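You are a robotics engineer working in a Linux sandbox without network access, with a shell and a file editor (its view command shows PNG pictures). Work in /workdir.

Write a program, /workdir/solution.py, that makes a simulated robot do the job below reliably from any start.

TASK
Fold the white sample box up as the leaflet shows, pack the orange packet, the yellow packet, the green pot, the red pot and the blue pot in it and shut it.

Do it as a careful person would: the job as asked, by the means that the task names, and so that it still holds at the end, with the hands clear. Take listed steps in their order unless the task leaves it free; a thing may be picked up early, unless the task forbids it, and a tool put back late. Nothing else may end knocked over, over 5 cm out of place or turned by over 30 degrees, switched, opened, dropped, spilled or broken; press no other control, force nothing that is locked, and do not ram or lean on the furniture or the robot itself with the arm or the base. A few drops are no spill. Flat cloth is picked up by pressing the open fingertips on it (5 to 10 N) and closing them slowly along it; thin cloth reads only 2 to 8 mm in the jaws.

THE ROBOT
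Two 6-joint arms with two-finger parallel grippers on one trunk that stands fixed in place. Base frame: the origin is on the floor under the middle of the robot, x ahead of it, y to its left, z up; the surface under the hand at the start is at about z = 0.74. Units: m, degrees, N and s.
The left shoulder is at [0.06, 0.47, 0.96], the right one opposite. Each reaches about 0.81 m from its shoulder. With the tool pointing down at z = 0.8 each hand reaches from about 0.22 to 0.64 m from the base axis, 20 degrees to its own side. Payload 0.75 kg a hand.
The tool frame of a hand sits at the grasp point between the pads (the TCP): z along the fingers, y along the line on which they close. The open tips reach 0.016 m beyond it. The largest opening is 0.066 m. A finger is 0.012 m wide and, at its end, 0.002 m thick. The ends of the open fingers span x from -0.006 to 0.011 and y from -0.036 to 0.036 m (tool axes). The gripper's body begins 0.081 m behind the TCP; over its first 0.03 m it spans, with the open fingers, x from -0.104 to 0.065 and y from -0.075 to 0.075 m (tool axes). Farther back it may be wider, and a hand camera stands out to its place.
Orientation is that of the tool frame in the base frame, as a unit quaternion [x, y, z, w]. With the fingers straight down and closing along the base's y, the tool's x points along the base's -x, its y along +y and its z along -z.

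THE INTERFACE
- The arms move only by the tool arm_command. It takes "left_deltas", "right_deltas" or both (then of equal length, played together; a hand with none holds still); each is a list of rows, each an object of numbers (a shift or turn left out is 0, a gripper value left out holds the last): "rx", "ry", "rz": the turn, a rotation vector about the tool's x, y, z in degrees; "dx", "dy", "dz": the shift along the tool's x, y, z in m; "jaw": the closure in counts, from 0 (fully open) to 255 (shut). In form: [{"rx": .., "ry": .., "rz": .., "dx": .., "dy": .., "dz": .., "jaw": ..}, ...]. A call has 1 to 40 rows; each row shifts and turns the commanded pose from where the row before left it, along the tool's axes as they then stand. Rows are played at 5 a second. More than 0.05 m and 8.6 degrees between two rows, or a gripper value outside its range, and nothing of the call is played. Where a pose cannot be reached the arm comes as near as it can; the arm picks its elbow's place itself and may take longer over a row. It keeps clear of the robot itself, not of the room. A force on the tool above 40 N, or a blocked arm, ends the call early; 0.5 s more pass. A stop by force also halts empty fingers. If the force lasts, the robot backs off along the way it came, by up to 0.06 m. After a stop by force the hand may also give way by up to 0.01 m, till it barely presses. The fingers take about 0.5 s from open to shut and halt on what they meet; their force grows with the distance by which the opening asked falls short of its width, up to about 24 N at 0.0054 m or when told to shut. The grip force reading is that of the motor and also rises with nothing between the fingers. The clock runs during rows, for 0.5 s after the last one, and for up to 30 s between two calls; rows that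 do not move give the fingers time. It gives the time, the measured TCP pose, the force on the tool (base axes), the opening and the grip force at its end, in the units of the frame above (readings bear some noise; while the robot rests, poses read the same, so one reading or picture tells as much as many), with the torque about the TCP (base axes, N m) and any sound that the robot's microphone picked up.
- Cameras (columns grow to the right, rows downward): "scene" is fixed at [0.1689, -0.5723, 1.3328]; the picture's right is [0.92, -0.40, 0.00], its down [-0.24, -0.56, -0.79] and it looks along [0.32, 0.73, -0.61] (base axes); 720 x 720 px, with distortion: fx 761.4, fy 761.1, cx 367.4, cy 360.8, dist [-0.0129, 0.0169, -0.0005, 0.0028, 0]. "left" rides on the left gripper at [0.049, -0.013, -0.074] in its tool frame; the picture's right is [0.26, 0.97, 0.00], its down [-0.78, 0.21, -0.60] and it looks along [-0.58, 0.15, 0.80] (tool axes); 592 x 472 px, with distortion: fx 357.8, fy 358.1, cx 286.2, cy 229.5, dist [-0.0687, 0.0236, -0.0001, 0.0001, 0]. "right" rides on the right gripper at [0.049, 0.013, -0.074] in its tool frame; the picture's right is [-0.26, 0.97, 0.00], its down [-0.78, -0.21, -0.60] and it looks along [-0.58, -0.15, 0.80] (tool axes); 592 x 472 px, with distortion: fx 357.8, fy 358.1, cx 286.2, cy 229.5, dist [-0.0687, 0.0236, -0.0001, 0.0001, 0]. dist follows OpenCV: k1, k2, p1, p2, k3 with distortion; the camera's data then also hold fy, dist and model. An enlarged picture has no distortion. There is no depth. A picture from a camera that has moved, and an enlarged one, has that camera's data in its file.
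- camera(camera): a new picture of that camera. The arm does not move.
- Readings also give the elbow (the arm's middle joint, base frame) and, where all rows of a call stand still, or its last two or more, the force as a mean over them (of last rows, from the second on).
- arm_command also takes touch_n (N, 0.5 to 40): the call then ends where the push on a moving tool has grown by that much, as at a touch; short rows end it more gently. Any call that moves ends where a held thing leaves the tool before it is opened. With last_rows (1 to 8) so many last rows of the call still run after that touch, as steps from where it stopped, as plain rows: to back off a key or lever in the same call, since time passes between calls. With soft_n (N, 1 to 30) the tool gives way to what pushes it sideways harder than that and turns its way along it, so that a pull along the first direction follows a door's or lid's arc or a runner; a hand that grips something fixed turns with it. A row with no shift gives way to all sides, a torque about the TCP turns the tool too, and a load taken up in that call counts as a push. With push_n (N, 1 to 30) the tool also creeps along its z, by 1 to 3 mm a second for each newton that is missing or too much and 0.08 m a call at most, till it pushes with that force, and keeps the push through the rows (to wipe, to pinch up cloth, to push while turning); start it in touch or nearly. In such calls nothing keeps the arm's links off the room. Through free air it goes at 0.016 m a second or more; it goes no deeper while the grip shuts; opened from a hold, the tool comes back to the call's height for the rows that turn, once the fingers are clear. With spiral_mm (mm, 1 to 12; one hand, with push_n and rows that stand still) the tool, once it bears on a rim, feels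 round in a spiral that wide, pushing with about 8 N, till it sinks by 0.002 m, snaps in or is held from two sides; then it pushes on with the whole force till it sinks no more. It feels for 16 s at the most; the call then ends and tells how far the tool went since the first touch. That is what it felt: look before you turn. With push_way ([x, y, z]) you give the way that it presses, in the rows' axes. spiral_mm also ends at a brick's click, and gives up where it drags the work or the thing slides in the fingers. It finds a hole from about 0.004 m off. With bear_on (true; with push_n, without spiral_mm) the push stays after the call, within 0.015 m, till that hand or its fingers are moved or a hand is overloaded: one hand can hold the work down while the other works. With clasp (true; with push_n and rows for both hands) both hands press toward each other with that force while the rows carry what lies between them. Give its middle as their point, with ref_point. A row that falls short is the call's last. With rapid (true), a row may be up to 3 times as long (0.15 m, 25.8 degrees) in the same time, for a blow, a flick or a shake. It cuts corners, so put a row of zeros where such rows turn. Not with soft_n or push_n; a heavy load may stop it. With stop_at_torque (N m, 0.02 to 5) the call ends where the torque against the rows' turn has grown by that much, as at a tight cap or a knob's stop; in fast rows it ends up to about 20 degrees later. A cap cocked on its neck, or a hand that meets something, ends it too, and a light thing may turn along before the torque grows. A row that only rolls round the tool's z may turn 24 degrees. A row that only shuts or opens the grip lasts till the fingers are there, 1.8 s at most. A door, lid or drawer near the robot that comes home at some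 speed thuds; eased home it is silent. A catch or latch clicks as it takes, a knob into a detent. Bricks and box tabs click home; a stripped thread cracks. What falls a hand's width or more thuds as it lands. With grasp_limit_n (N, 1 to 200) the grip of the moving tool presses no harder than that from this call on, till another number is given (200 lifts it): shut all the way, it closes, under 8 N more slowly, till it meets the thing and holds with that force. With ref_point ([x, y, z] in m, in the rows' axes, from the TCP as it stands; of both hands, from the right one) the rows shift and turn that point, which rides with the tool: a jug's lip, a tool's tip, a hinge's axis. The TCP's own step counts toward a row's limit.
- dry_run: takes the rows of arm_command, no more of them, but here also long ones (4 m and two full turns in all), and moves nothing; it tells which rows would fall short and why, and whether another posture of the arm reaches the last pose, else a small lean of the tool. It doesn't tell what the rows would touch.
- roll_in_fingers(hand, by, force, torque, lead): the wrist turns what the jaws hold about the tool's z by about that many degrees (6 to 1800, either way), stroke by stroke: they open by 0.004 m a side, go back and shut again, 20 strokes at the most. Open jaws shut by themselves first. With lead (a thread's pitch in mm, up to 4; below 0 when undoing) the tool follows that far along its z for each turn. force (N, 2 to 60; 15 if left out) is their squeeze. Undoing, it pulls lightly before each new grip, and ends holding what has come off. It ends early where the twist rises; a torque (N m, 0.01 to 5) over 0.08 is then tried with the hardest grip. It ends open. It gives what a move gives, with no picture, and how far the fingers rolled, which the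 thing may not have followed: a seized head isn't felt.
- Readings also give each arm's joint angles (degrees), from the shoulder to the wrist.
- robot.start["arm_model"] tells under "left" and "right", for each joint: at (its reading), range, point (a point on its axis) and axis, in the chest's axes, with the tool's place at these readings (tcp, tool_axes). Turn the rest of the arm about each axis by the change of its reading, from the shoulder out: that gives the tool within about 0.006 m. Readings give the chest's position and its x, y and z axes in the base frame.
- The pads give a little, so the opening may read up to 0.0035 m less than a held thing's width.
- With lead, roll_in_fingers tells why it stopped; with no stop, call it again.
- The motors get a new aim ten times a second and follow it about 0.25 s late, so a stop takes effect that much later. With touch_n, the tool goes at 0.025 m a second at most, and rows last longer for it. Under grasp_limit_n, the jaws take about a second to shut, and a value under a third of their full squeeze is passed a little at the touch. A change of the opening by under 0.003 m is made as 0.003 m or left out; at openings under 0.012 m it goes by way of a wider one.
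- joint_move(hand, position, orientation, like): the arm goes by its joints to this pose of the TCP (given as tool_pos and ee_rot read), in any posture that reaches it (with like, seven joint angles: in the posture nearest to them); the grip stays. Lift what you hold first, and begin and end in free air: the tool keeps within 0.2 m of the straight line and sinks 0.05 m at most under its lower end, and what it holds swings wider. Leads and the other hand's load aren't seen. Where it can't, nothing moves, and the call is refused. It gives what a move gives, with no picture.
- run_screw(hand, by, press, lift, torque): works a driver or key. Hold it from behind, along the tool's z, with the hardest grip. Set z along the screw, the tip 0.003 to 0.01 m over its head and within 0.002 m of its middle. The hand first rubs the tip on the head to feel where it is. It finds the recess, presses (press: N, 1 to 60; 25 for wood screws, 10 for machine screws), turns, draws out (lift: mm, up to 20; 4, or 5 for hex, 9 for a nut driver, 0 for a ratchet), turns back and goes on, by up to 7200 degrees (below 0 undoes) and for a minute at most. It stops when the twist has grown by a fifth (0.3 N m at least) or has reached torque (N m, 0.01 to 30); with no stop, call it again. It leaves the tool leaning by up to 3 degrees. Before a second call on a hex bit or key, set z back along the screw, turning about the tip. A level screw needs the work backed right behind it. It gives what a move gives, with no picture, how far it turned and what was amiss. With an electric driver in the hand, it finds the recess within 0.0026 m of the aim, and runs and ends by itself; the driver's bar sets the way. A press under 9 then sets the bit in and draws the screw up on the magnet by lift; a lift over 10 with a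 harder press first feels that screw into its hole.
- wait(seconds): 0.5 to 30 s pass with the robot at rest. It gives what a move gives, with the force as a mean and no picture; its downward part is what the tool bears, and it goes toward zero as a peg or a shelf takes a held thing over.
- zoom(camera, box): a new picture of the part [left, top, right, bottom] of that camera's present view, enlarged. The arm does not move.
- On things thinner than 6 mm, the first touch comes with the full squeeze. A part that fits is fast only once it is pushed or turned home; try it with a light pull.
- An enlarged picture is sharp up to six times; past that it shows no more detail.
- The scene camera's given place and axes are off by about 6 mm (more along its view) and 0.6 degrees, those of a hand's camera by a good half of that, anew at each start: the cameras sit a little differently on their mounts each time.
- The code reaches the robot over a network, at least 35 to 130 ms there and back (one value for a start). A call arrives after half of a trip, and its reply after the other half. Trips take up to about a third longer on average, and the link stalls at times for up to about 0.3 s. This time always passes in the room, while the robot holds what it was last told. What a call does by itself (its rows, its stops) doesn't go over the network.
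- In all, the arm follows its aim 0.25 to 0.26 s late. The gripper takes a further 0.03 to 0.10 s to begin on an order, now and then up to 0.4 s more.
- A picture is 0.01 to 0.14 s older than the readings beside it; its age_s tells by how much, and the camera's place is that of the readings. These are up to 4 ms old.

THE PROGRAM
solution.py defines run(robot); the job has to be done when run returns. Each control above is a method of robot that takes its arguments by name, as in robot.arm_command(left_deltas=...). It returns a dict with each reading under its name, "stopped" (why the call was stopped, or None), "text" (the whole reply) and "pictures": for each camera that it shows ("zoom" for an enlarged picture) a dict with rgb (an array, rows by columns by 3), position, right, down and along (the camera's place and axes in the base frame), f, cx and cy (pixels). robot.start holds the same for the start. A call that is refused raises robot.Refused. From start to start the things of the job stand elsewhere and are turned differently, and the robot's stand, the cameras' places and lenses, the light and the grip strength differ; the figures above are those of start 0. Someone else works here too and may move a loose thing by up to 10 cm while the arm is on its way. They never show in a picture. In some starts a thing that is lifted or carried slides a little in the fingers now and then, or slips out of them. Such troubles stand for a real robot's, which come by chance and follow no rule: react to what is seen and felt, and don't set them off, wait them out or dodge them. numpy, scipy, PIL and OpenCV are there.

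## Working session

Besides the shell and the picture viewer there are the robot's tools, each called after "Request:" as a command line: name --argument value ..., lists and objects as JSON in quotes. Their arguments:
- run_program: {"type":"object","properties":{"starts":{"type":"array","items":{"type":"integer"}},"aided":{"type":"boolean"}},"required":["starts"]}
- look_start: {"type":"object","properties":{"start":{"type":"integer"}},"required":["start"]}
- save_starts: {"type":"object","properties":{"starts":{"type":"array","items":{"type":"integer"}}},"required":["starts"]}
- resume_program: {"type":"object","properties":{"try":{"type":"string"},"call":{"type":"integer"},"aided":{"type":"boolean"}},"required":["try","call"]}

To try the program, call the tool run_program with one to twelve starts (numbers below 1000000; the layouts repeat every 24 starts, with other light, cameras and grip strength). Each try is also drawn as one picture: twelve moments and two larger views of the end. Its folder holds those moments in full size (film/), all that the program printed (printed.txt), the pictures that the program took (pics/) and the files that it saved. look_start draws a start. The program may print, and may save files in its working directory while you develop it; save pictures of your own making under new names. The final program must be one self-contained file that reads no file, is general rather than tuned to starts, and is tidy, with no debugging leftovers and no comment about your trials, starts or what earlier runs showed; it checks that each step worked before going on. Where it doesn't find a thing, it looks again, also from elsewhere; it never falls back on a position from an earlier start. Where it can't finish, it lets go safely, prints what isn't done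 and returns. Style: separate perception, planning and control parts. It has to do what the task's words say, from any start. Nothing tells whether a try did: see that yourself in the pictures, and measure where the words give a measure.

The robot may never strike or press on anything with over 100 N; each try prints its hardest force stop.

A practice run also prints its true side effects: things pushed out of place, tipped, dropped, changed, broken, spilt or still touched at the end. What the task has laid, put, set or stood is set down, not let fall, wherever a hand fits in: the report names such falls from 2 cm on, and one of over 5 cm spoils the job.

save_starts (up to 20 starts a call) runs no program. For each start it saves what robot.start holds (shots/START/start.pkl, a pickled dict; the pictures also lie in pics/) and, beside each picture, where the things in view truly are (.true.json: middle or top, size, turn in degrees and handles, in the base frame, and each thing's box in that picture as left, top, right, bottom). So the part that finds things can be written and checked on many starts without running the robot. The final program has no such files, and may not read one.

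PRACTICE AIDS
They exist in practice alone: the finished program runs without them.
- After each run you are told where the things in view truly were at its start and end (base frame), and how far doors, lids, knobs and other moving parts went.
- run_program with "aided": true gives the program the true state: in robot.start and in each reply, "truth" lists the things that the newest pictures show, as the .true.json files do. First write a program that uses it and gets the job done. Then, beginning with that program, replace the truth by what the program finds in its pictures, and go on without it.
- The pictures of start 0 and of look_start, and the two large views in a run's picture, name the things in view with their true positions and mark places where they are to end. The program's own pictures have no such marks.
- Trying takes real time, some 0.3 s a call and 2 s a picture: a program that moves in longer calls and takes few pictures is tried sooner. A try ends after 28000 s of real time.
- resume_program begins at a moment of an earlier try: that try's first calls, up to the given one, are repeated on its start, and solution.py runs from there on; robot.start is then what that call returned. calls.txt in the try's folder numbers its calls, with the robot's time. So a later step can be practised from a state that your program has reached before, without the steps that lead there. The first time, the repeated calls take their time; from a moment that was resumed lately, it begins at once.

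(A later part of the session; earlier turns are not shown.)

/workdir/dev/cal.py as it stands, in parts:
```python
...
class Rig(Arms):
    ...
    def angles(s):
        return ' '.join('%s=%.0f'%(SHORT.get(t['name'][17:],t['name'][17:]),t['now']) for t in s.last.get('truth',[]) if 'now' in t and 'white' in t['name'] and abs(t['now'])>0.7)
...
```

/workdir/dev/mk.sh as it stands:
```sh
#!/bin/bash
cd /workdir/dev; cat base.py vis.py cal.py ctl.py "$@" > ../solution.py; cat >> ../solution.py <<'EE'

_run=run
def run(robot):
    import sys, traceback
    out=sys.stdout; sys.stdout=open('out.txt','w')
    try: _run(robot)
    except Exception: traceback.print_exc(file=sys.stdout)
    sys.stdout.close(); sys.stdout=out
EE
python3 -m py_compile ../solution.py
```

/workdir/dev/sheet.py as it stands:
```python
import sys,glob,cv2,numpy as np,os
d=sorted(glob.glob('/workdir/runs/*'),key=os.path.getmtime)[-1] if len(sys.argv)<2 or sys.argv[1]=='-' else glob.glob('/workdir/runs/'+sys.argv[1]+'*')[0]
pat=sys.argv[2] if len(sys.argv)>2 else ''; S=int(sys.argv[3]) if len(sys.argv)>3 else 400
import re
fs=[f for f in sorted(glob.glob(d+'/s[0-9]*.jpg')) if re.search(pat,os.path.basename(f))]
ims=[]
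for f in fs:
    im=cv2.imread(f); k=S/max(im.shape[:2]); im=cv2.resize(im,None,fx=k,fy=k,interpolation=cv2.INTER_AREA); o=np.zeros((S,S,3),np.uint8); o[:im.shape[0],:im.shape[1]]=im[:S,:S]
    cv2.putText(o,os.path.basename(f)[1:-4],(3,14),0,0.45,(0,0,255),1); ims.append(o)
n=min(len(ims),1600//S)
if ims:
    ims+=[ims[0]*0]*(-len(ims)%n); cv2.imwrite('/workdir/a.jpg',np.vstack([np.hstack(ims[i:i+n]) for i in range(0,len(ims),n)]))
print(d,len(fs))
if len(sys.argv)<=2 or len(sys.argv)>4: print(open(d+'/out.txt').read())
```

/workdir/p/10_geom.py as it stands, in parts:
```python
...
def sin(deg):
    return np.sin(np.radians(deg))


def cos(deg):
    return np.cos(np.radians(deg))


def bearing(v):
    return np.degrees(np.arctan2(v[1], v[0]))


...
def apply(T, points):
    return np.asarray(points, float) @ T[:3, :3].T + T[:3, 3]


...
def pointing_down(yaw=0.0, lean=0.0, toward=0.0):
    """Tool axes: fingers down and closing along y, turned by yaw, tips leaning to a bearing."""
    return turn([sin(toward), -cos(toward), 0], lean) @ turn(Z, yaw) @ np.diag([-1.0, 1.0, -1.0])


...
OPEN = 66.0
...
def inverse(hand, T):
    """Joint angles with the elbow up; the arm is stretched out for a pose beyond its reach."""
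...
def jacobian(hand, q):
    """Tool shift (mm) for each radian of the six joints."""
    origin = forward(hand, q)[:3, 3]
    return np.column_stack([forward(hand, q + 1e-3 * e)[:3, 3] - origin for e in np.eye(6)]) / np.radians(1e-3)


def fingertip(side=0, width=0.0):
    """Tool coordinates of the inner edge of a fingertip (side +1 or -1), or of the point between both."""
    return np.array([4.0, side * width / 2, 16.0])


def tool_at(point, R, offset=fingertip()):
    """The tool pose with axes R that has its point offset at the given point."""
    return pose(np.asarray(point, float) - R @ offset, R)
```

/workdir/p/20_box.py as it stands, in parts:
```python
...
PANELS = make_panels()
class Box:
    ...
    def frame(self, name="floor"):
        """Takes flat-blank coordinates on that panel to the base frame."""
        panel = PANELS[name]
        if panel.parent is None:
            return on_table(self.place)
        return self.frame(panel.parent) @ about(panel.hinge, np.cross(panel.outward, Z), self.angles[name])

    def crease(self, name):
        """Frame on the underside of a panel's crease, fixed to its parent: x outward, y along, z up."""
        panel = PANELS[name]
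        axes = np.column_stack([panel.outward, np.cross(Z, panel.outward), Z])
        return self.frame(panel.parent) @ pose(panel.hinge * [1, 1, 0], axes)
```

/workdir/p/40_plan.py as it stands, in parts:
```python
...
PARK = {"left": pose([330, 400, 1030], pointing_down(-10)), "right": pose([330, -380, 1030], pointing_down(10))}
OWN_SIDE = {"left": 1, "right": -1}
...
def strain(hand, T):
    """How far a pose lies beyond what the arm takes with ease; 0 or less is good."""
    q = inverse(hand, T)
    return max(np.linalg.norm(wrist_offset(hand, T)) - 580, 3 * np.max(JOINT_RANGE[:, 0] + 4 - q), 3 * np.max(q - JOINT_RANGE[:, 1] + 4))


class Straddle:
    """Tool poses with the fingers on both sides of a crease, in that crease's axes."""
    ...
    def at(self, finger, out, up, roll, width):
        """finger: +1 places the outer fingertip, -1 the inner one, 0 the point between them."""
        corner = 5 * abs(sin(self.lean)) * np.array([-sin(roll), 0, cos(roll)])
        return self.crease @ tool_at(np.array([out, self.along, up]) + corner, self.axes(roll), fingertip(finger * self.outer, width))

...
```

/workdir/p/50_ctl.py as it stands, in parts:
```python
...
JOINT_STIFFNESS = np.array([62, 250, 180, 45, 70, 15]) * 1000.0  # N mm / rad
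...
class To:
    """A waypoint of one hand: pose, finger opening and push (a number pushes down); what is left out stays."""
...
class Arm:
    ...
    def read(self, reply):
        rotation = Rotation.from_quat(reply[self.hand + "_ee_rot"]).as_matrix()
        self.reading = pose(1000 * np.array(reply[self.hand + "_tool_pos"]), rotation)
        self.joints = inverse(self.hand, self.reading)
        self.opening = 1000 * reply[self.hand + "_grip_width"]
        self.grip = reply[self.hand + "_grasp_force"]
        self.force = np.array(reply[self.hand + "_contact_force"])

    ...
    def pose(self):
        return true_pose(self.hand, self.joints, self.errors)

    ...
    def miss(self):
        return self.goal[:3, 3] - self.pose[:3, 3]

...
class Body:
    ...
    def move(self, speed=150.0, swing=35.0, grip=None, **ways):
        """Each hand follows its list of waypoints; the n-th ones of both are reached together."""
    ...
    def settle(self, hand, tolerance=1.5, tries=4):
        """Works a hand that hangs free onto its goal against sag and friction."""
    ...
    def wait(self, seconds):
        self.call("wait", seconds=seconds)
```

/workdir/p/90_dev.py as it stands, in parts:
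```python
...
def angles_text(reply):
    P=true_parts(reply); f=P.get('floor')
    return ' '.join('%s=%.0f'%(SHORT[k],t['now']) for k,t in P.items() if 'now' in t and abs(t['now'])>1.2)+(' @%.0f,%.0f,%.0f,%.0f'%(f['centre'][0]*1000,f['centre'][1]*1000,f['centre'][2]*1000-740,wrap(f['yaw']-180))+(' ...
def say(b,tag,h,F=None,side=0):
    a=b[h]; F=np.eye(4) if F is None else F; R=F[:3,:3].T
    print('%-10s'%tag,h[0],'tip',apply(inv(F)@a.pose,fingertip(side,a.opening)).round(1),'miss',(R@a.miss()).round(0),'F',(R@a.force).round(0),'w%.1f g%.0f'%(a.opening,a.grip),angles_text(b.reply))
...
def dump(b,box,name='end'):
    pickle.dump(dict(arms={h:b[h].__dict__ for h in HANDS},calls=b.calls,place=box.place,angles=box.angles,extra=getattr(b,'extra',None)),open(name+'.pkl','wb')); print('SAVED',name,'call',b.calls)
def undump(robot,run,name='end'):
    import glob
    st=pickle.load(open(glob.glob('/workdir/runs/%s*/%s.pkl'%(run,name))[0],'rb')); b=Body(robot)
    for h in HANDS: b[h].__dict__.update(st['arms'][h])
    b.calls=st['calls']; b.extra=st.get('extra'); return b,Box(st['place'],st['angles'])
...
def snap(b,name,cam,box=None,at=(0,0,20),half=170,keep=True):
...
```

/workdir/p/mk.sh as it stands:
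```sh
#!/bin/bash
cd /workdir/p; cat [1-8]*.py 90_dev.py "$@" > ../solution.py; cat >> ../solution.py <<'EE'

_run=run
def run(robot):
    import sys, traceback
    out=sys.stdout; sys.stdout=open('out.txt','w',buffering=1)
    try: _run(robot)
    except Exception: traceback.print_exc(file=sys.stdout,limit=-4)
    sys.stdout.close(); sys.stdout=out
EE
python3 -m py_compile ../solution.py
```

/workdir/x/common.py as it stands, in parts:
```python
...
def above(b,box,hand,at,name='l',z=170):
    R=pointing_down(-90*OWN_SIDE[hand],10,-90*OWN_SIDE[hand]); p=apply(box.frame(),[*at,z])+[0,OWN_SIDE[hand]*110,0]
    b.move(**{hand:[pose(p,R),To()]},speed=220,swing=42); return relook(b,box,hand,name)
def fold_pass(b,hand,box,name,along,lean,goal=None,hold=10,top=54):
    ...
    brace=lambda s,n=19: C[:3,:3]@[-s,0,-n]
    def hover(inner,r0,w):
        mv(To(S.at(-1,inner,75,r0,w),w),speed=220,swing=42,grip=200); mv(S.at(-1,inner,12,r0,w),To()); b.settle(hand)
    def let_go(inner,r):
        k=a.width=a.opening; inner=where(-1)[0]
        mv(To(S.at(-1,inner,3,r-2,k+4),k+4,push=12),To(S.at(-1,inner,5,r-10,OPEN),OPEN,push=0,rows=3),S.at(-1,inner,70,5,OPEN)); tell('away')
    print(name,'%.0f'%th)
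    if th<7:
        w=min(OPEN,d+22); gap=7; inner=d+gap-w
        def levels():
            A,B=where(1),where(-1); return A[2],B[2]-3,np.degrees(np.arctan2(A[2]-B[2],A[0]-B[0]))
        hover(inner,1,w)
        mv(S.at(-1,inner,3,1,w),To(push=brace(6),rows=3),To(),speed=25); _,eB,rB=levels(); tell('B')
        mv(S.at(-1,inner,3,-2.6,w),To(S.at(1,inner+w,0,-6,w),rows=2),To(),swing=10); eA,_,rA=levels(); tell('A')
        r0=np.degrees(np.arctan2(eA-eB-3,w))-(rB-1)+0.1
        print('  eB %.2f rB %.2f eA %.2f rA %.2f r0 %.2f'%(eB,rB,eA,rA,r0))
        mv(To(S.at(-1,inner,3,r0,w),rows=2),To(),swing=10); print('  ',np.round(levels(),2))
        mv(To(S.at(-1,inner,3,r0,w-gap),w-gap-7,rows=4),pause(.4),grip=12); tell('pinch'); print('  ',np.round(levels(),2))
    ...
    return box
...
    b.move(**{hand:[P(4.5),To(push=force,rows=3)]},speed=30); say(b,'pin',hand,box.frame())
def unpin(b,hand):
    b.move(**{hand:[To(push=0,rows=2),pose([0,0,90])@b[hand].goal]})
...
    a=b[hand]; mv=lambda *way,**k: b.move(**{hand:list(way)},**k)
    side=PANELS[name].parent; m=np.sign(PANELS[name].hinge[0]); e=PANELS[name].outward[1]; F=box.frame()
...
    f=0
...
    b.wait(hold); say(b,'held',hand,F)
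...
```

Request:
resume_program --try "029_start6" --call 84 --aided true

```text
start 6: the program ran to its end; ended at 308 s after 82 calls; force stops 0; side effects: none; picture: runs/030_start6/film.png
truly, at the start (base frame, m): white sample box middle [0.389, 0.011, 0.741], turned -177.0 degrees; orange packet middle [0.598, -0.048, 0.75], turned -99.0 degrees; white sample box inside top [0.389, 0.01, 0.743], turned -177.0 degrees; yellow packet middle [0.607, -0.196, 0.75], turned -97.0 degrees; green pot middle [0.554, 0.194, 0.75], turned -89.0 degrees; red pot middle [0.6, 0.108, 0.75], turned -102.0 degrees; blue pot middle [0.596, 0.031, 0.75], turned -80.0 degrees; white sample box wall top middle [0.382, 0.144, 0.741], turned to -0.0 degrees (shut 90.0, open 0.0); white sample box inner wall middle [0.38, 0.171, 0.741], turned to 0.0 degrees (shut 90.0, open 0.0); white sample box front wall middle [0.383, 0.117, 0.741], turned to -0.0 degrees (shut 90.0, open 0.0); white sample box right front ear middle [0.258, 0.112, 0.741], turned to -0.0 degrees (shut 90.0, open 0.0); white sample box back wall middle [0.395, -0.094, 0.741], turned to -0.0 degrees (shut 90.0, open 0.0); white sample box right back ear middle [0.27, -0.101, 0.741], turned to 0.0 degrees (shut 90.0, open 0.0); white sample box lid middle [0.401, -0.195, 0.741], turned to 0.0 degrees (shut 90.0, open 0.0); white sample box right lid wing middle [0.286, -0.204, 0.741], turned to 0.0 degrees (shut 90.0, open 0.0); white sample box right side middle [0.264, 0.004, 0.741], turned to 0.0 degrees (shut 90.0, open 0.0)
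truly, at the end (base frame, m): white sample box middle [0.389, 0.071, 0.742], turned 179.0 degrees; orange packet middle [0.598, -0.048, 0.75], turned -99.0 degrees; white sample box inside top [0.389, 0.069, 0.743], turned 179.0 degrees; yellow packet middle [0.607, -0.196, 0.75], turned -97.0 degrees; green pot middle [0.555, 0.194, 0.75], turned -89.0 degrees; red pot middle [0.6, 0.108, 0.75], turned -102.0 degrees; blue pot middle [0.596, 0.031, 0.75], turned -80.0 degrees; white sample box lid flap middle [0.384, -0.231, 0.747], turned to 15.2 degrees (shut 90.0, open 0.0); white sample box lid middle [0.386, -0.136, 0.741], turned to 0.0 degrees (shut 90.0, open 0.0); white sample box right lid wing middle [0.271, -0.137, 0.746], turned to 14.8 degrees (shut 90.0, open 0.0); upright grey clip middle [0.425, -0.41, 0.753], turned -90.0 degrees; white sample box left lid wing middle [0.501, -0.141, 0.742], turned to 0.1 degrees (shut 90.0, open 0.0); upright grey clip middle [0.425, -0.446, 0.753], turned -90.0 degrees; white sample box back wall middle [0.387, -0.035, 0.742], turned to -0.1 degrees (shut 90.0, open 0.0); white sample box right back ear middle [0.281, -0.033, 0.765], turned to -1.2 degrees (shut 90.0, open 0.0); white sample box left back ear middle [0.494, -0.036, 0.765], turned to -1.3 degrees (shut 90.0, open 0.0)
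truly, parts that move: white sample box wall top turns from 90 (shut) to 0 (open) degrees: -0 at the start, -0 to 0.1 on the way, 0 at the end; white sample box inner wall turns from 90 (shut) to 0 (open) degrees: 0 at the start, 0 to 0 on the way, -0 at the end; white sample box front wall turns from 90 (shut) to 0 (open) degrees: -0 at the start, -0 to 0.5 on the way, 0.1 at the end; white sample box right front ear turns from 90 (shut) to 0 (open) degrees: -0 at the start, -2.7 to 0.4 on the way, -1.2 at the end; white sample box back wall turns from 90 (shut) to 0 (open) degrees: -0 at the start, -0.2 to 0.8 on the way, -0.1 at the end; white sample box right back ear turns from 90 (shut) to 0 (open) degrees: 0 at the start, -2.6 to 1.2 on the way, -1.2 at the end; white sample box lid turns from 90 (shut) to 0 (open) degrees: 0 at the start, 0 to 0.1 on the way, 0 at the end; white sample box right lid wing turns from 90 (shut) to 0 (open) degrees: 0 at the start, 0 to 34.7 on the way, 14.8 at the end
```

```bash
cd /workdir; python3 dev/sheet.py
```

```text
/workdir/runs/030_start6 7
near side 1
B          l tip [-13.6 -46.5   2.5] miss [2. 1. 1.] F [ 7.  1. 24.] w64.8 g0 SN=1 SF=80 EFB=-1 @395,70,1,0
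A          l tip [-17.9 -49.6   7. ] miss [6. 4. 0.] F [ 4.  3. 14.] w66.0 g0 SN=1 SF=80 EFB=-1 @399,71,2,0
  eB -0.47 rB 0.62 eA -0.14 rA -6.25 r0 -1.83
   [-0.28 -0.37 -2.53]
pinch      l tip [-17.8 -49.1   2.4] miss [7. 4. 1.] F [ 5. -3. 18.] w57.0 g9 SN=2 SF=80 EFB=-1 @399,71,1,0
   [-0.04 -0.6  -2.45]
roll14     l tip [-18.2 -48.4   2.7] miss [6. 3. 1.] F [11. -7. 24.] w56.1 g10 SN=20 SF=80 EFB=-1 @400,71,1,0
roll24     l tip [-18.9 -48.    3.1] miss [7. 2. 1.] F [10. -6. 25.] w54.6 g10 SN=31 SF=80 EFB=-1 @401,71,1,0
away       l tip [-22.1 -43.2  69.4] miss [ 3. -2.  1.] F [-3.  4. -1.] w66.0 g0 SN=13 SF=80 EFB=-1 @403,70,2,0
near side 13
pinch      l tip [-14.9 -46.2   2.9] miss [3. 1. 0.] F [ 6. -2. 21.] w57.0 g8 SN=13 SF=80 @403,70,1,0
roll20     l tip [-15.1 -46.1   3.2] miss [2. 1. 1.] F [ 7. -4. 24.] w54.9 g6 SN=39 SF=80 @403,70,1,0
roll32     l tip [-15.  -45.9   3.5] miss [2. 1. 0.] F [10. -8. 27.] w52.5 g4 SN=54 SF=80 @403,70,1,0
roll46     l tip [-12.4 -45.7   3.5] miss [-0.  0.  1.] F [12. -9. 28.] w48.3 g4 SN=68 SF=80 @404,70,1,0
away       l tip [-13.6 -44.3  71.8] miss [ 1. -1. -2.] F [-3.  3. -1.] w66.0 g0 SN=37 SF=80 @406,69,2,0
near side 37
close      l tip [-10.2 -46.3   2.7] miss [0. 1. 0.] F [ 7. -3. 24.] w15.9 g1 SN=80 SF=80 @406,70,1,0
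face       l tip [ -4.1 -45.8  24.1] miss [ 2.  1. -1.] F [-3.  2. -0.] w2.1 g20 SN=82 SF=80 @406,69,13,0 tilt6
over       l tip [-23.  -41.8  15.6] miss [ 1. -3. -1.] F [ 6. -4.  2.] w3.0 g19 SN=135 ENF=-1 ENB=-1 SF=79 @423,65,7,1 tilt3
held       l tip [-23.6 -41.7  15.7] miss [ 2. -3. -1.] F [ 4. -3.  2.] w2.7 g18 SN=136 ENF=-3 ENB=-3 SF=79 @423,65,7,1 tilt3
moved      l tip [  2.  -45.7  23.6] miss [-0.  0. -0.] F [-3.  3. -2.] w2.1 g18 SN=80 SF=79 @389,69,11,0 tilt5
away       l tip [  5.2 -44.1  80.3] miss [ 2. -1.  1.] F [ 0.  0. -2.] w30.0 g0 SN=80 SF=79 @390,69,2,0
SAVED sides call 122
far wing 1
B          r tip [-18.6  -0.6   3.6] miss [ 2.  1. -1.] F [14.  6. 28.] w60.6 g0 WF=1 EFB=-1 SF=79 @390,69,2,0
A          r tip [-21.3  -0.8  10. ] miss [ 5.  1. -3.] F [-5. -8. 27.] w61.5 g0 EFB=-1 SF=79 @389,69,2,-1
  eB 0.59 rB 1.02 eA 3.54 rA -6.07 r0 0.03
   [ 3.62  0.65 -0.03]
pinch      r tip [-20.1  -1.2   3.8] miss [ 6.  1. -1.] F [10.  3. 19.] w50.7 g1 EFB=-1 SF=79 @388,69,2,-1
   [3.88 0.83 0.05]
roll14     r tip [-20.3  -1.1   4.2] miss [7. 1. 0.] F [ 9.  3. 19.] w41.4 g0 EFB=-1 SF=79 @388,69,2,-1
roll24     r tip [-21.4  -1.    4.6] miss [ 5.  1. -1.] F [ 9.  4. 20.] w40.8 g0 EFB=-1 SF=79 @387,69,2,-1
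away       r tip [-23.6  -1.8  67.4] miss [2. 1. 3.] F [ 2. -0. -3.] w66.0 g0 EFB=-1 SF=79 @384,69,2,-1
near wing 1
B          r tip [-18.9   0.1   4.4] miss [ 2. -0. -1.] F [ 9.  1. 23.] w61.8 g0 SN=80 EFB=-1 @385,69,2,-1
A          r tip [-22.8   2.    8.8] miss [ 5. -1. -2.] F [ 4. -3. 15.] w63.3 g1 SN=80 EFB=-1 @388,69,2,-1
  eB 1.37 rB -0.02 eA 1.58 rA -6.58 r0 -1.44
   [ 1.3   1.01 -2.45]
pinch      r tip [-22.6   2.1   4.1] miss [ 8. -2. -1.] F [ 4. -0. 19.] w52.8 g9 SN=80 EFB=-1 @388,69,2,-1
   [ 1.66  1.07 -2.62]
roll14     r tip [-22.5   2.4   4.1] miss [ 6. -2. -0.] F [ 8.  3. 23.] w51.6 g10 WN=22 SN=80 EFB=-1 @388,69,2,-1
roll24     r tip [-23.1   2.2   4.5] miss [ 6. -2. -1.] F [10.  6. 25.] w50.4 g6 WN=34 SN=80 EFB=-1 @388,69,2,-1
away       r tip [-22.6   0.4  70.4] miss [-1. -1. -0.] F [-3. -4. -2.] w66.0 g0 WN=15 SN=80 EFB=-1 @389,69,2,-1
flap 0
B          r tip [-16.    0.9   3.8] miss [-1. -1. -1.] F [ 8. -1. 28.] w61.5 g0 WN=15 EFB=-1 @389,69,2,-1
A          r tip [-17.3  -0.9   7.1] miss [ 0.  0. -1.] F [ 3.  5. 14.] w63.6 g2 WN=15 EFB=-1 @389,70,2,-1
  eB 0.77 rB 0.80 eA 0.96 rA -5.53 r0 -2.29
   [ 0.85  0.67 -2.54]
pinch      r tip [-17.6   0.1   3.6] miss [ 2. -0. -1.] F [ 8. -3. 25.] w53.4 g10 WN=15 EFB=-1 @389,70,2,-1
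   [ 1.12  0.62 -2.68]
roll14     r tip [-17.6   0.3   4.1] miss [ 1. -0. -1.] F [11. -5. 25.] w52.2 g10 FL=22 WN=15 EFB=-1 @389,70,2,-1
roll24     r tip [-18.1   0.4   4.4] miss [ 1. -0. -1.] F [12. -4. 27.] w50.7 g9 FL=35 WN=15 EFB=-1 @389,70,2,-1
away       r tip [-16.8   0.7  68.7] miss [-1. -0.  1.] F [-2.  4. -2.] w65.7 g0 FL=15 WN=15 EFB=-1 @389,71,2,-1
```

```bash
cd /workdir/p; python3 - <<'E'
s=open('../x/common.py').read()
i=s.index("def pin(")
s=s[:i]+'''def give(hand,q):
    J=jacobian(hand,q); return J/JOINT_STIFFNESS@J.T
def pin(b,hand,box,at,lean=20,force=20,width=OPEN,yaw=None):
    R=pointing_down(box.place[2]+(90*OWN_SIDE[hand] if yaw is None else yaw),lean,box.place[2]-90*OWN_SIDE[hand]); P=lambda z:tool_at(apply(box.frame(),[*at,z]),R)
    print('pin strain',round(strain(hand,P(3))),inverse(hand,P(3)).round())
    b.move(**{hand:[To(P(120),width)]},speed=220,swing=42,grip=200); b.move(**{hand:[P(14),To()]}); b.settle(hand)
    b.move(**{hand:[P(4.5),To(push=force,rows=3)]},speed=30); say(b,'pin',hand,box.frame())
def unpin(b,hand):
    b.move(**{hand:[To(push=0,rows=2),pose([0,0,90])@b[hand].goal]})
def ear(b,hand,box,name,lean=8,r=46,z=13,top=138,hold=10,w=18,flip=1):
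    a=b[hand]; mv=lambda *way,**k: b.move(**{hand:list(way)},**k)
    side=PANELS[name].parent; m=np.sign(PANELS[name].hinge[0]); e=PANELS[name].outward[1]; F=box.frame()
    radial=lambda th: np.array([-m*sin(th),e*cos(th),0]); normal=lambda th: np.array([-m*cos(th),-e*sin(th),0])
    def P(th,z=z,w=w,c=1.5):
        follow=min(th,120); R=F[:3,:3]@pointing_down(bearing(-flip*radial(follow)),lean,-90*OWN_SIDE[hand])
        s=-np.sign(R[:,1]@F[:3,:3]@normal(follow))
        return tool_at(apply(F,np.array([m*103,e*78.2,z+14*sin(th)*0.17])+r*radial(th)-c*normal(th)),R,fingertip(s,w))
    print(name,'strain',[round(strain(hand,P(t))) for t in (0,90,top)],[inverse(hand,P(t))[5].round() for t in (0,90,top)])
    th0=max(0,box.angles[name])
    mv(To(P(th0,85,36,18),36),speed=220,swing=42,grip=200); mv(P(th0,55,36,18),To()); b.settle(hand); mv(P(th0,z,36,16),To(P(th0,c=6),w),To(),speed=80); say(b,'start',hand,F)
    f=0
    for th in (10,20,35,50,65,80,95,110,125,top,top):
        n=F[:3,:3]@normal(th)
        mv(To(P(th),push=f*n),To(),speed=50); f=np.clip(f+(n@a.miss())/(n@give(hand,a.joints)@n),0,20); say(b,'th%d f%.1f'%(th,f),hand,F)
    snap(b,'ear','scene',box,at=(m*70,e*70,20),half=120)
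    b.wait(hold); say(b,'held',hand,F)
    mv(*[To(P(t),push=f*k*F[:3,:3]@normal(t)) for t,k in zip(np.linspace(top,80,5),np.linspace(1,0,5))],To(P(80,z,30,14),30),P(80,85,30,14),speed=90); say(b,'away',hand,F)
'''
s=s.replace("gap=5; inner=d+gap-w\n","gap=7; inner=d+gap-w\n")
open('../x/common.py','w').write(s)
E
cat > ../x/e4.py <<'E'
def run(robot):
    b,box=undump(robot,'030','sides')
    pin(b,'right',box,(0,-110),yaw=90)
    ear(b,'left',box,'far front ear'); box=above(b,box,'left',(0,100)); dump(b,box,'ear1')
    ear(b,'left',box,'near front ear'); box=above(b,box,'left',(0,100)); dump(b,box)
E
./mk.sh ../x/common.py ../x/e4.py
```

```text
(no output)
```

Request:
resume_program --try "030_start6" --call 122 --aided true

```text
start 6: the program ran to its end; ended at 312 s after 45 calls; force stops 0; side effects: sample box back is still touched; picture: runs/031_start6/film.png
truly, at the start (base frame, m): white sample box middle [0.389, 0.011, 0.741], turned -177.0 degrees; orange packet middle [0.598, -0.048, 0.75], turned -99.0 degrees; white sample box inside top [0.389, 0.01, 0.743], turned -177.0 degrees; yellow packet middle [0.607, -0.196, 0.75], turned -97.0 degrees; green pot middle [0.554, 0.194, 0.75], turned -89.0 degrees; red pot middle [0.6, 0.108, 0.75], turned -102.0 degrees; blue pot middle [0.596, 0.031, 0.75], turned -80.0 degrees; white sample box wall top middle [0.382, 0.144, 0.741], turned to -0.0 degrees (shut 90.0, open 0.0); white sample box inner wall middle [0.38, 0.171, 0.741], turned to 0.0 degrees (shut 90.0, open 0.0); white sample box front wall middle [0.383, 0.117, 0.741], turned to -0.0 degrees (shut 90.0, open 0.0); white sample box right front ear middle [0.258, 0.112, 0.741], turned to -0.0 degrees (shut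 90.0, open 0.0); white sample box back wall middle [0.395, -0.094, 0.741], turned to -0.0 degrees (shut 90.0, open 0.0); white sample box right back ear middle [0.27, -0.101, 0.741], turned to 0.0 degrees (shut 90.0, open 0.0); white sample box lid middle [0.401, -0.195, 0.741], turned to 0.0 degrees (shut 90.0, open 0.0); white sample box right lid wing middle [0.286, -0.204, 0.741], turned to 0.0 degrees (shut 90.0, open 0.0); white sample box right side middle [0.264, 0.004, 0.741], turned to 0.0 degrees (shut 90.0, open 0.0)
truly, at the end (base frame, m): white sample box middle [0.39, 0.069, 0.742], turned 180.0 degrees; orange packet middle [0.598, -0.048, 0.75], turned -99.0 degrees; white sample box inside top [0.39, 0.068, 0.743], turned 180.0 degrees; yellow packet middle [0.607, -0.196, 0.75], turned -97.0 degrees; green pot middle [0.555, 0.194, 0.75], turned -89.0 degrees; red pot middle [0.6, 0.108, 0.75], turned -102.0 degrees; blue pot middle [0.596, 0.031, 0.75], turned -80.0 degrees; white sample box back wall middle [0.389, -0.036, 0.741], turned to -0.0 degrees (shut 90.0, open 0.0); white sample box lid middle [0.388, -0.137, 0.741], turned to 0.1 degrees (shut 90.0, open 0.0); white sample box left back ear middle [0.498, -0.037, 0.764], turned to -1.3 degrees (shut 90.0, open 0.0); white sample box right lid wing middle [0.273, -0.139, 0.742], turned to 0.9 degrees (shut 90.0, open 0.0); white sample box left lid wing middle [0.504, -0.141, 0.742], turned to 1.4 degrees (shut 90.0, open 0.0); white sample box right side middle [0.283, 0.07, 0.765], turned to 76.5 degrees (shut 90.0, open 0.0); white sample box left side middle [0.498, 0.068, 0.765], turned to 75.1 degrees (shut 90.0, open 0.0); white sample box inner wall middle [0.392, 0.229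, 0.742], turned to -0.0 degrees (shut 90.0, open 0.0); white sample box wall top middle [0.391, 0.202, 0.742], turned to 0.0 degrees (shut 90.0, open 0.0)
truly, parts that move: white sample box wall top turns from 90 (shut) to 0 (open) degrees: -0 at the start, -0 to 0.1 on the way, 0 at the end; white sample box inner wall turns from 90 (shut) to 0 (open) degrees: 0 at the start, 0 to 0 on the way, -0 at the end; white sample box front wall turns from 90 (shut) to 0 (open) degrees: -0 at the start, -0 to 0.5 on the way, 0 at the end; white sample box right front ear turns from 90 (shut) to 0 (open) degrees: -0 at the start, -2.7 to 146.6 on the way, 87.3 at the end; white sample box back wall turns from 90 (shut) to 0 (open) degrees: -0 at the start, -0.2 to 0.6 on the way, -0 at the end; white sample box right back ear turns from 90 (shut) to 0 (open) degrees: 0 at the start, 0 to 0 on the way, 0 at the end; white sample box lid turns from 90 (shut) to 0 (open) degrees: 0 at the start, 0 to 0.3 on the way, 0.1 at the end; white sample box right lid wing turns from 90 (shut) to 0 (open) degrees: 0 at the start, 0 to 1 on the way, 0.9 at the end
```

```bash
cd /workdir; python3 dev/sheet.py
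```

```text
/workdir/runs/031_start6 4
pin strain -63 [ 48.  44.  84.  22.  38. -57.]
pin        r tip [   0.4 -110.5    5.7] miss [-0.  0. -1.] F [-0. -0. 30.] w66.0 g0 WF=1 SN=80 SF=79 @390,69,2,0
far front ear strain [-66, -68, -49] [np.float64(65.0), np.float64(-32.0), np.float64(-65.0)]
start      l tip [100.7 121.7  16. ] miss [-1.  3. -3.] F [ 3. -2.  0.] w18.0 g0 EFF=4 SF=79 WF=1 SN=80 @390,69,2,0
th10 f0.0  l tip [ 85.8 122.   12.9] miss [2. 0. 1.] F [ 6. -3. -2.] w18.3 g0 EFF=19 SF=84 WF=1 SN=80 @390,69,2,0
th20 f0.0  l tip [ 79.6 119.5  12.9] miss [ 1. -0.  1.] F [ 5. -1. -2.] w18.3 g1 EFF=26 SF=84 WF=1 SN=80 @390,69,2,0
th35 f0.4  l tip [ 71.  113.5  12.2] miss [-1. -2.  3.] F [ 6. -3. -2.] w18.3 g0 EFF=38 SF=84 WF=1 SN=80 @390,69,2,0
th50 f0.6  l tip [ 62.6 103.7  12.8] miss [ 0. -1.  3.] F [ 4. -1. -2.] w18.3 g0 EFF=54 SF=84 WF=1 SN=80 @390,69,2,0
th65 f0.4  l tip [59.1 89.9 16.9] miss [-1.  1. -1.] F [-3.  3. -0.] w18.3 g0 EFF=72 SF=79 WF=1 SN=80 @390,69,2,0
th80 f0.4  l tip [56.8 79.1 17.6] miss [-0.  0. -1.] F [-2.  3.  1.] w18.3 g1 EFF=84 SF=79 WF=1 SN=80 @390,69,2,0
th95 f0.0  l tip [59.  65.6 16.9] miss [-1.  1. -0.] F [-4.  3.  0.] w18.3 g0 EFF=100 SF=79 WF=1 SN=80 @390,69,2,0
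th110 f0.2 l tip [63.7 56.8 17.8] miss [-1. -1. -1.] F [-4.  3.  1.] w18.3 g0 EFF=111 SF=78 WF=1 SN=80 @390,69,2,0
th125 f0.0 l tip [70.2 44.6 17. ] miss [-1.  1. -1.] F [-2.  4.  1.] w18.0 g0 EFF=128 SF=77 WF=1 SN=80 @390,69,2,0
th138 f0.0 l tip [77.  36.8 16.1] miss [-1.  1. -0.] F [-5.  4.  1.] w18.3 g0 EFF=141 SF=76 WF=1 SN=80 @390,69,2,0
th138 f0.0 l tip [77.1 36.7 16.1] miss [-2.  1. -0.] F [-5.  4.  1.] w18.3 g0 EFF=141 SF=76 WF=1 SN=80 @390,69,2,0
held       l tip [77.4 35.6 16.2] miss [-2.  2. -1.] F [-2.  2.  1.] w18.0 g0 EFF=142 SF=76 EFB=-1 @390,69,2,0
away       l tip [55.9 84.1 87.1] miss [1. 1. 2.] F [ 0. -1. -3.] w30.0 g0 EFF=84 EFB=-1 SF=75 @390,69,2,0
SAVED ear1 call 147
near front ear strain [-127, -80, -7] [np.float64(53.0), np.float64(139.0), np.float64(164.0)]
start      l tip [-101.   124.3   15.5] miss [ 1.  0. -2.] F [-1.  2.  2.] w18.0 g0 EFB=-1 SN=80 @390,69,2,0
th10 f0.0  l tip [-87.7 120.9  15.7] miss [ 0.  1. -2.] F [-1.  1.  1.] w18.3 g1 ENF=9 EFB=-1 SN=80 @390,69,2,0
th20 f0.0  l tip [-80.7 117.7  16.5] miss [ 1.  1. -2.] F [-5.  2.  1.] w18.3 g1 ENF=19 EFB=-1 SN=80 @390,69,2,0
th35 f0.0  l tip [-70.1 110.5  17.8] miss [-0.  1. -3.] F [-3.  3.  0.] w18.3 g0 ENF=35 SN=82 EFB=-1 @390,69,2,0
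th50 f0.0  l tip [-62.2 101.7  19.2] miss [-1.  1. -3.] F [-4.  3.  2.] w18.3 g0 ENF=50 SN=82 EFB=-1 @390,69,2,0
th65 f0.7  l tip [-58.   92.5  18.2] miss [-0. -1. -2.] F [-3.  3.  1.] w18.3 g0 ENF=64 SN=82 EFB=-1 EFF=84 @390,69,2,0
th80 f0.2  l tip [-55.3  78.3  18.8] miss [-1.  1. -2.] F [-2.  3.  1.] w18.3 g0 ENF=83 SN=82 EFB=-1 EFF=84 @390,69,2,0
th95 f0.5  l tip [-56.3  67.5  18.8] miss [-1. -0. -2.] F [-4.  3.  2.] w18.3 g0 ENF=98 SN=82 EFB=-1 EFF=84 @390,69,2,0
th110 f0.9 l tip [-59.9  56.2  18.8] miss [-2. -1. -2.] F [-2.  3.  1.] w18.3 g0 ENF=112 SN=81 EFB=-1 @390,69,2,0
th125 f0.8 l tip [-67.8  44.   18.3] miss [-1.  1. -2.] F [-2.  2.  2.] w18.3 g0 ENF=131 SN=78 EFB=-1 @390,69,2,0
th138 f1.1 l tip [-74.8  38.4  17. ] miss [-1. -1. -1.] F [-1.  4.  2.] w18.3 g0 ENF=144 SN=77 EFB=-1 @390,69,2,0
th138 f1.0 l tip [-75.8  37.1  17.4] miss [ 0.  0. -2.] F [-1.  4.  1.] w18.3 g0 ENF=146 SN=76 EFB=-1 @390,69,2,0
held       l tip [-75.2  35.3  17.8] miss [-0.  2. -2.] F [-1.  2.  0.] w18.0 g0 ENF=147 SN=76 EFB=-1 @390,69,2,0
away       l tip [-57.7  85.9  90.3] miss [ 0. -0. -1.] F [ 0.  0. -3.] w30.0 g0 ENF=87 EFB=-1 SN=76 @390,69,2,0
SAVED end call 167
```

```bash
cd /workdir/p; python3 - <<'E'
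s=open('../x/common.py').read()
i=s.index("    f=0\n"); 
s=s[:i]+'''    mv(*[P(t) for t in np.arange(th0+10,top,14)],P(top),To(),speed=50); say(b,'top',hand,F)
    b.wait(hold)
    mv(*[P(t) for t in np.linspace(top,85,4)],To(P(85,z,30,14),30),P(85,85,30,14),speed=90); say(b,'away',hand,F)
def two(box,hand,B,A,u=0,sign=1):
    """tool pose and width with the inner fingertip at B and the outer one at A: (out, up) from the front crease"""
    d=np.subtract(A,B); S=Straddle(hand,box.crease('front wall'),-u,0); S.outer=sign
    w=np.hypot(*d); return To(S.at(-1,B[0],B[1],bearing(d),w),w)
'''
open('../x/common.py','w').write(s)
E
cat > ../x/e5.py <<'E'
def run(robot):
    b,box=undump(robot,'031')
    unpin(b,'right'); b.move(right=[PARK['right']],speed=220,swing=42)
    pin(b,'left',box,(0,110),yaw=90)
    ear(b,'right',box,'far back ear',lean=15,top=134,hold=8); box=above(b,box,'right',(0,-100))
    ear(b,'right',box,'near back ear',top=134,hold=8); box=above(b,box,'right',(0,-100))
    unpin(b,'left'); b.move(right=[PARK['right']],speed=220,swing=42); box=above(b,box,'left',(0,100)); dump(b,box,'ears')
    global PANELS
    PANELS['wall top'].depth=53.8
    fold_pass(b,'left',box,'wall top',0,0); box=above(b,box,'left',(0,100)); print(angles_text(b.reply)); dump(b,box)
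E
./mk.sh ../x/common.py ../x/e5.py
```

```text
(no output)
```

Request:
resume_program --try "031_start6" --call 167 --aided true

```text
start 6: the program ran to its end; ended at 415 s after 44 calls; force stops 0; side effects: none; picture: runs/032_start6/film.png
truly, at the start (base frame, m): white sample box middle [0.389, 0.011, 0.741], turned -177.0 degrees; orange packet middle [0.598, -0.048, 0.75], turned -99.0 degrees; white sample box inside top [0.389, 0.01, 0.743], turned -177.0 degrees; yellow packet middle [0.607, -0.196, 0.75], turned -97.0 degrees; green pot middle [0.554, 0.194, 0.75], turned -89.0 degrees; red pot middle [0.6, 0.108, 0.75], turned -102.0 degrees; blue pot middle [0.596, 0.031, 0.75], turned -80.0 degrees; white sample box wall top middle [0.382, 0.144, 0.741], turned to -0.0 degrees (shut 90.0, open 0.0); white sample box inner wall middle [0.38, 0.171, 0.741], turned to 0.0 degrees (shut 90.0, open 0.0); white sample box front wall middle [0.383, 0.117, 0.741], turned to -0.0 degrees (shut 90.0, open 0.0); white sample box right front ear middle [0.258, 0.112, 0.741], turned to -0.0 degrees (shut 90.0, open 0.0); white sample box back wall middle [0.395, -0.094, 0.741], turned to -0.0 degrees (shut 90.0, open 0.0); white sample box right back ear middle [0.27, -0.101, 0.741], turned to 0.0 degrees (shut 90.0, open 0.0); white sample box lid middle [0.401, -0.195, 0.741], turned to 0.0 degrees (shut 90.0, open 0.0); white sample box right lid wing middle [0.286, -0.204, 0.741], turned to 0.0 degrees (shut 90.0, open 0.0); white sample box right side middle [0.264, 0.004, 0.741], turned to 0.0 degrees (shut 90.0, open 0.0)
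truly, at the end (base frame, m): white sample box middle [0.39, 0.064, 0.742], turned 180.0 degrees; orange packet middle [0.598, -0.048, 0.75], turned -99.0 degrees; white sample box inside top [0.39, 0.062, 0.743], turned 180.0 degrees; yellow packet middle [0.607, -0.196, 0.75], turned -97.0 degrees; green pot middle [0.555, 0.194, 0.75], turned -89.0 degrees; red pot middle [0.6, 0.108, 0.75], turned -102.0 degrees; blue pot middle [0.596, 0.031, 0.75], turned -80.0 degrees; white sample box inner wall middle [0.391, 0.224, 0.743], turned to 1.5 degrees (shut 90.0, open 0.0); white sample box wall top middle [0.391, 0.197, 0.742], turned to 2.5 degrees (shut 90.0, open 0.0); white sample box front wall middle [0.391, 0.169, 0.742], turned to -0.0 degrees (shut 90.0, open 0.0); white sample box right front ear middle [0.311, 0.144, 0.772], turned to 87.2 degrees (shut 90.0, open 0.0); white sample box left front ear middle [0.472, 0.144, 0.773], turned to 84.3 degrees (shut 90.0, open 0.0); white sample box right side middle [0.283, 0.064, 0.765], turned to 75.6 degrees (shut 90.0, open 0.0); white sample box left side middle [0.499, 0.063, 0.764], turned to 71.8 degrees (shut 90.0, open 0.0); small red t-shirt middle [0.476, 0.505, 0.742], its own corners (two of the hem, then the upper outer ends) [[0.244, 0.339, 0.742], [0.244, 0.672, 0.742], [0.591, 0.758, 0.743], [0.591, 0.253, 0.743]], the middle of its top edge [0.679, 0.505, 0.742], 100% lying open; upright grey clip middle [0.425, -0.41, 0.753], turned -90.0 degrees
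truly, parts that move: white sample box wall top turns from 90 (shut) to 0 (open) degrees: -0 at the start, -0 to 16.4 on the way, 2.5 at the end; white sample box inner wall turns from 90 (shut) to 0 (open) degrees: 0 at the start, 0 to 15.2 on the way, 1.5 at the end; white sample box front wall turns from 90 (shut) to 0 (open) degrees: -0 at the start, -0.1 to 0.1 on the way, -0 at the end; white sample box right front ear turns from 90 (shut) to 0 (open) degrees: -0 at the start, -1.2 to 146.6 on the way, 87.2 at the end; white sample box back wall turns from 90 (shut) to 0 (open) degrees: -0 at the start, -0 to 0.1 on the way, -0 at the end; white sample box right back ear turns from 90 (shut) to 0 (open) degrees: 0 at the start, -1.2 to 129.5 on the way, 76.1 at the end; white sample box lid turns from 90 (shut) to 0 (open) degrees: 0 at the start, 0 to 0.1 on the way, 0 at the end; white sample box right lid wing turns from 90 (shut) to 0 (open) degrees: 0 at the start, 0 to 0.9 on the way, 0.9 at the end
```

```bash
cd /workdir; python3 dev/sheet.py
```

```text
/workdir/runs/032_start6 4
pin strain -98 [-33.  32. 110. -34.  31. -94.]
pin        l tip [ -1.  110.5   4.8] miss [ 1. -0. -0.] F [ 2. -2. 26.] w63.9 g0 ENF=87 EFF=84 SN=76 SF=75 EFB=-1 @390,69,2,0
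far back ear strain [-22, -13, 20] [np.float64(-55.0), np.float64(42.0), np.float64(75.0)]
start      r tip [ 104.9 -125.4   17.1] miss [-5.  1. -4.] F [2. 2. 1.] w17.7 g0 EFB=3 ENF=87 WF=1 EFF=84 SF=76 @390,69,1,0
top        r tip [ 71.3 -40.7  14.4] miss [2. 1. 2.] F [-7. -7.  1.] w18.0 g0 EFB=123 SF=72 ENF=87 EFF=84 SN=76 WF=1 @390,69,2,0
away       r tip [ 56.2 -84.5  83.7] miss [1. 3. 7.] F [ 1.  0. -3.] w29.7 g0 EFB=72 ENF=87 EFF=84 SF=72 SN=76 @390,69,2,0
near back ear strain [-85, -57, -47] [np.float64(-35.0), np.float64(-124.0), np.float64(-150.0)]
start      r tip [ -99.9 -124.1   11.3] miss [ 0. -0.  2.] F [-0. -2.  3.] w17.7 g0 ENF=87 EFF=84 SN=76 @390,69,2,0
top        r tip [-68.4 -42.7  13.9] miss [-5.  3.  2.] F [-2. -6.  1.] w17.7 g1 ENB=128 SN=76 ENF=87 EFF=84 SF=72 @390,69,2,0
away       r tip [-57.8 -81.6  84.8] miss [1. 0. 5.] F [ 1.  1. -2.] w29.7 g0 ENB=76 ENF=87 EFF=84 SN=76 SF=72 @390,69,2,0
SAVED ears call 195
wall top 0
B          l tip [-2.5  2.2  2.6] miss [-2. -2. -0.] F [ 9. -0. 27.] w64.5 g0 ENF=87 EFF=84 SN=76 SF=72 ENB=76 EFB=72 @390,69,2,0
A          l tip [-5.9  5.1  5.8] miss [ 1. -4.  0.] F [ 3. -6. 13.] w66.0 g0 ENF=87 EFF=84 SN=76 SF=72 ENB=76 EFB=72 @389,66,2,0
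  eB -0.41 rB 1.89 eA 0.22 rA -4.88 r0 -2.85
   [-0.04 -0.06 -2.59]
pinch      l tip [-6.3  3.9  2.8] miss [ 2. -3. -0.] F [11.  5. 25.] w57.6 g9 ENF=87 EFF=84 SN=76 SF=72 ENB=76 EFB=72 @389,66,2,0
   [ 0.72 -0.17 -2.1 ]
roll14     l tip [-6.7  4.1  3.2] miss [ 2. -4. -0.] F [12.  6. 26.] w56.7 g10 IW=10 WT=10 ENF=87 EFF=84 SN=76 SF=72 ENB=76 EFB=72 @389,66,2,0
roll24     l tip [-7.4  3.4  3.3] miss [ 3. -3.  0.] F [12.  6. 25.] w55.8 g8 IW=15 WT=16 ENF=87 EFF=84 SN=76 SF=72 ENB=76 EFB=72 @390,65,2,0
away       l tip [-9.8 -0.2 67.7] miss [3. 0. 2.] F [-3. -5. -2.] w66.0 g0 IW=2 WT=2 EFF=84 ENF=87 SN=76 SF=72 ENB=76 EFB=72 @390,64,2,0
IW=2 WT=2 ENF=87 EFF=84 SN=76 SF=72 @390,64,2,0
SAVED end call 211
```

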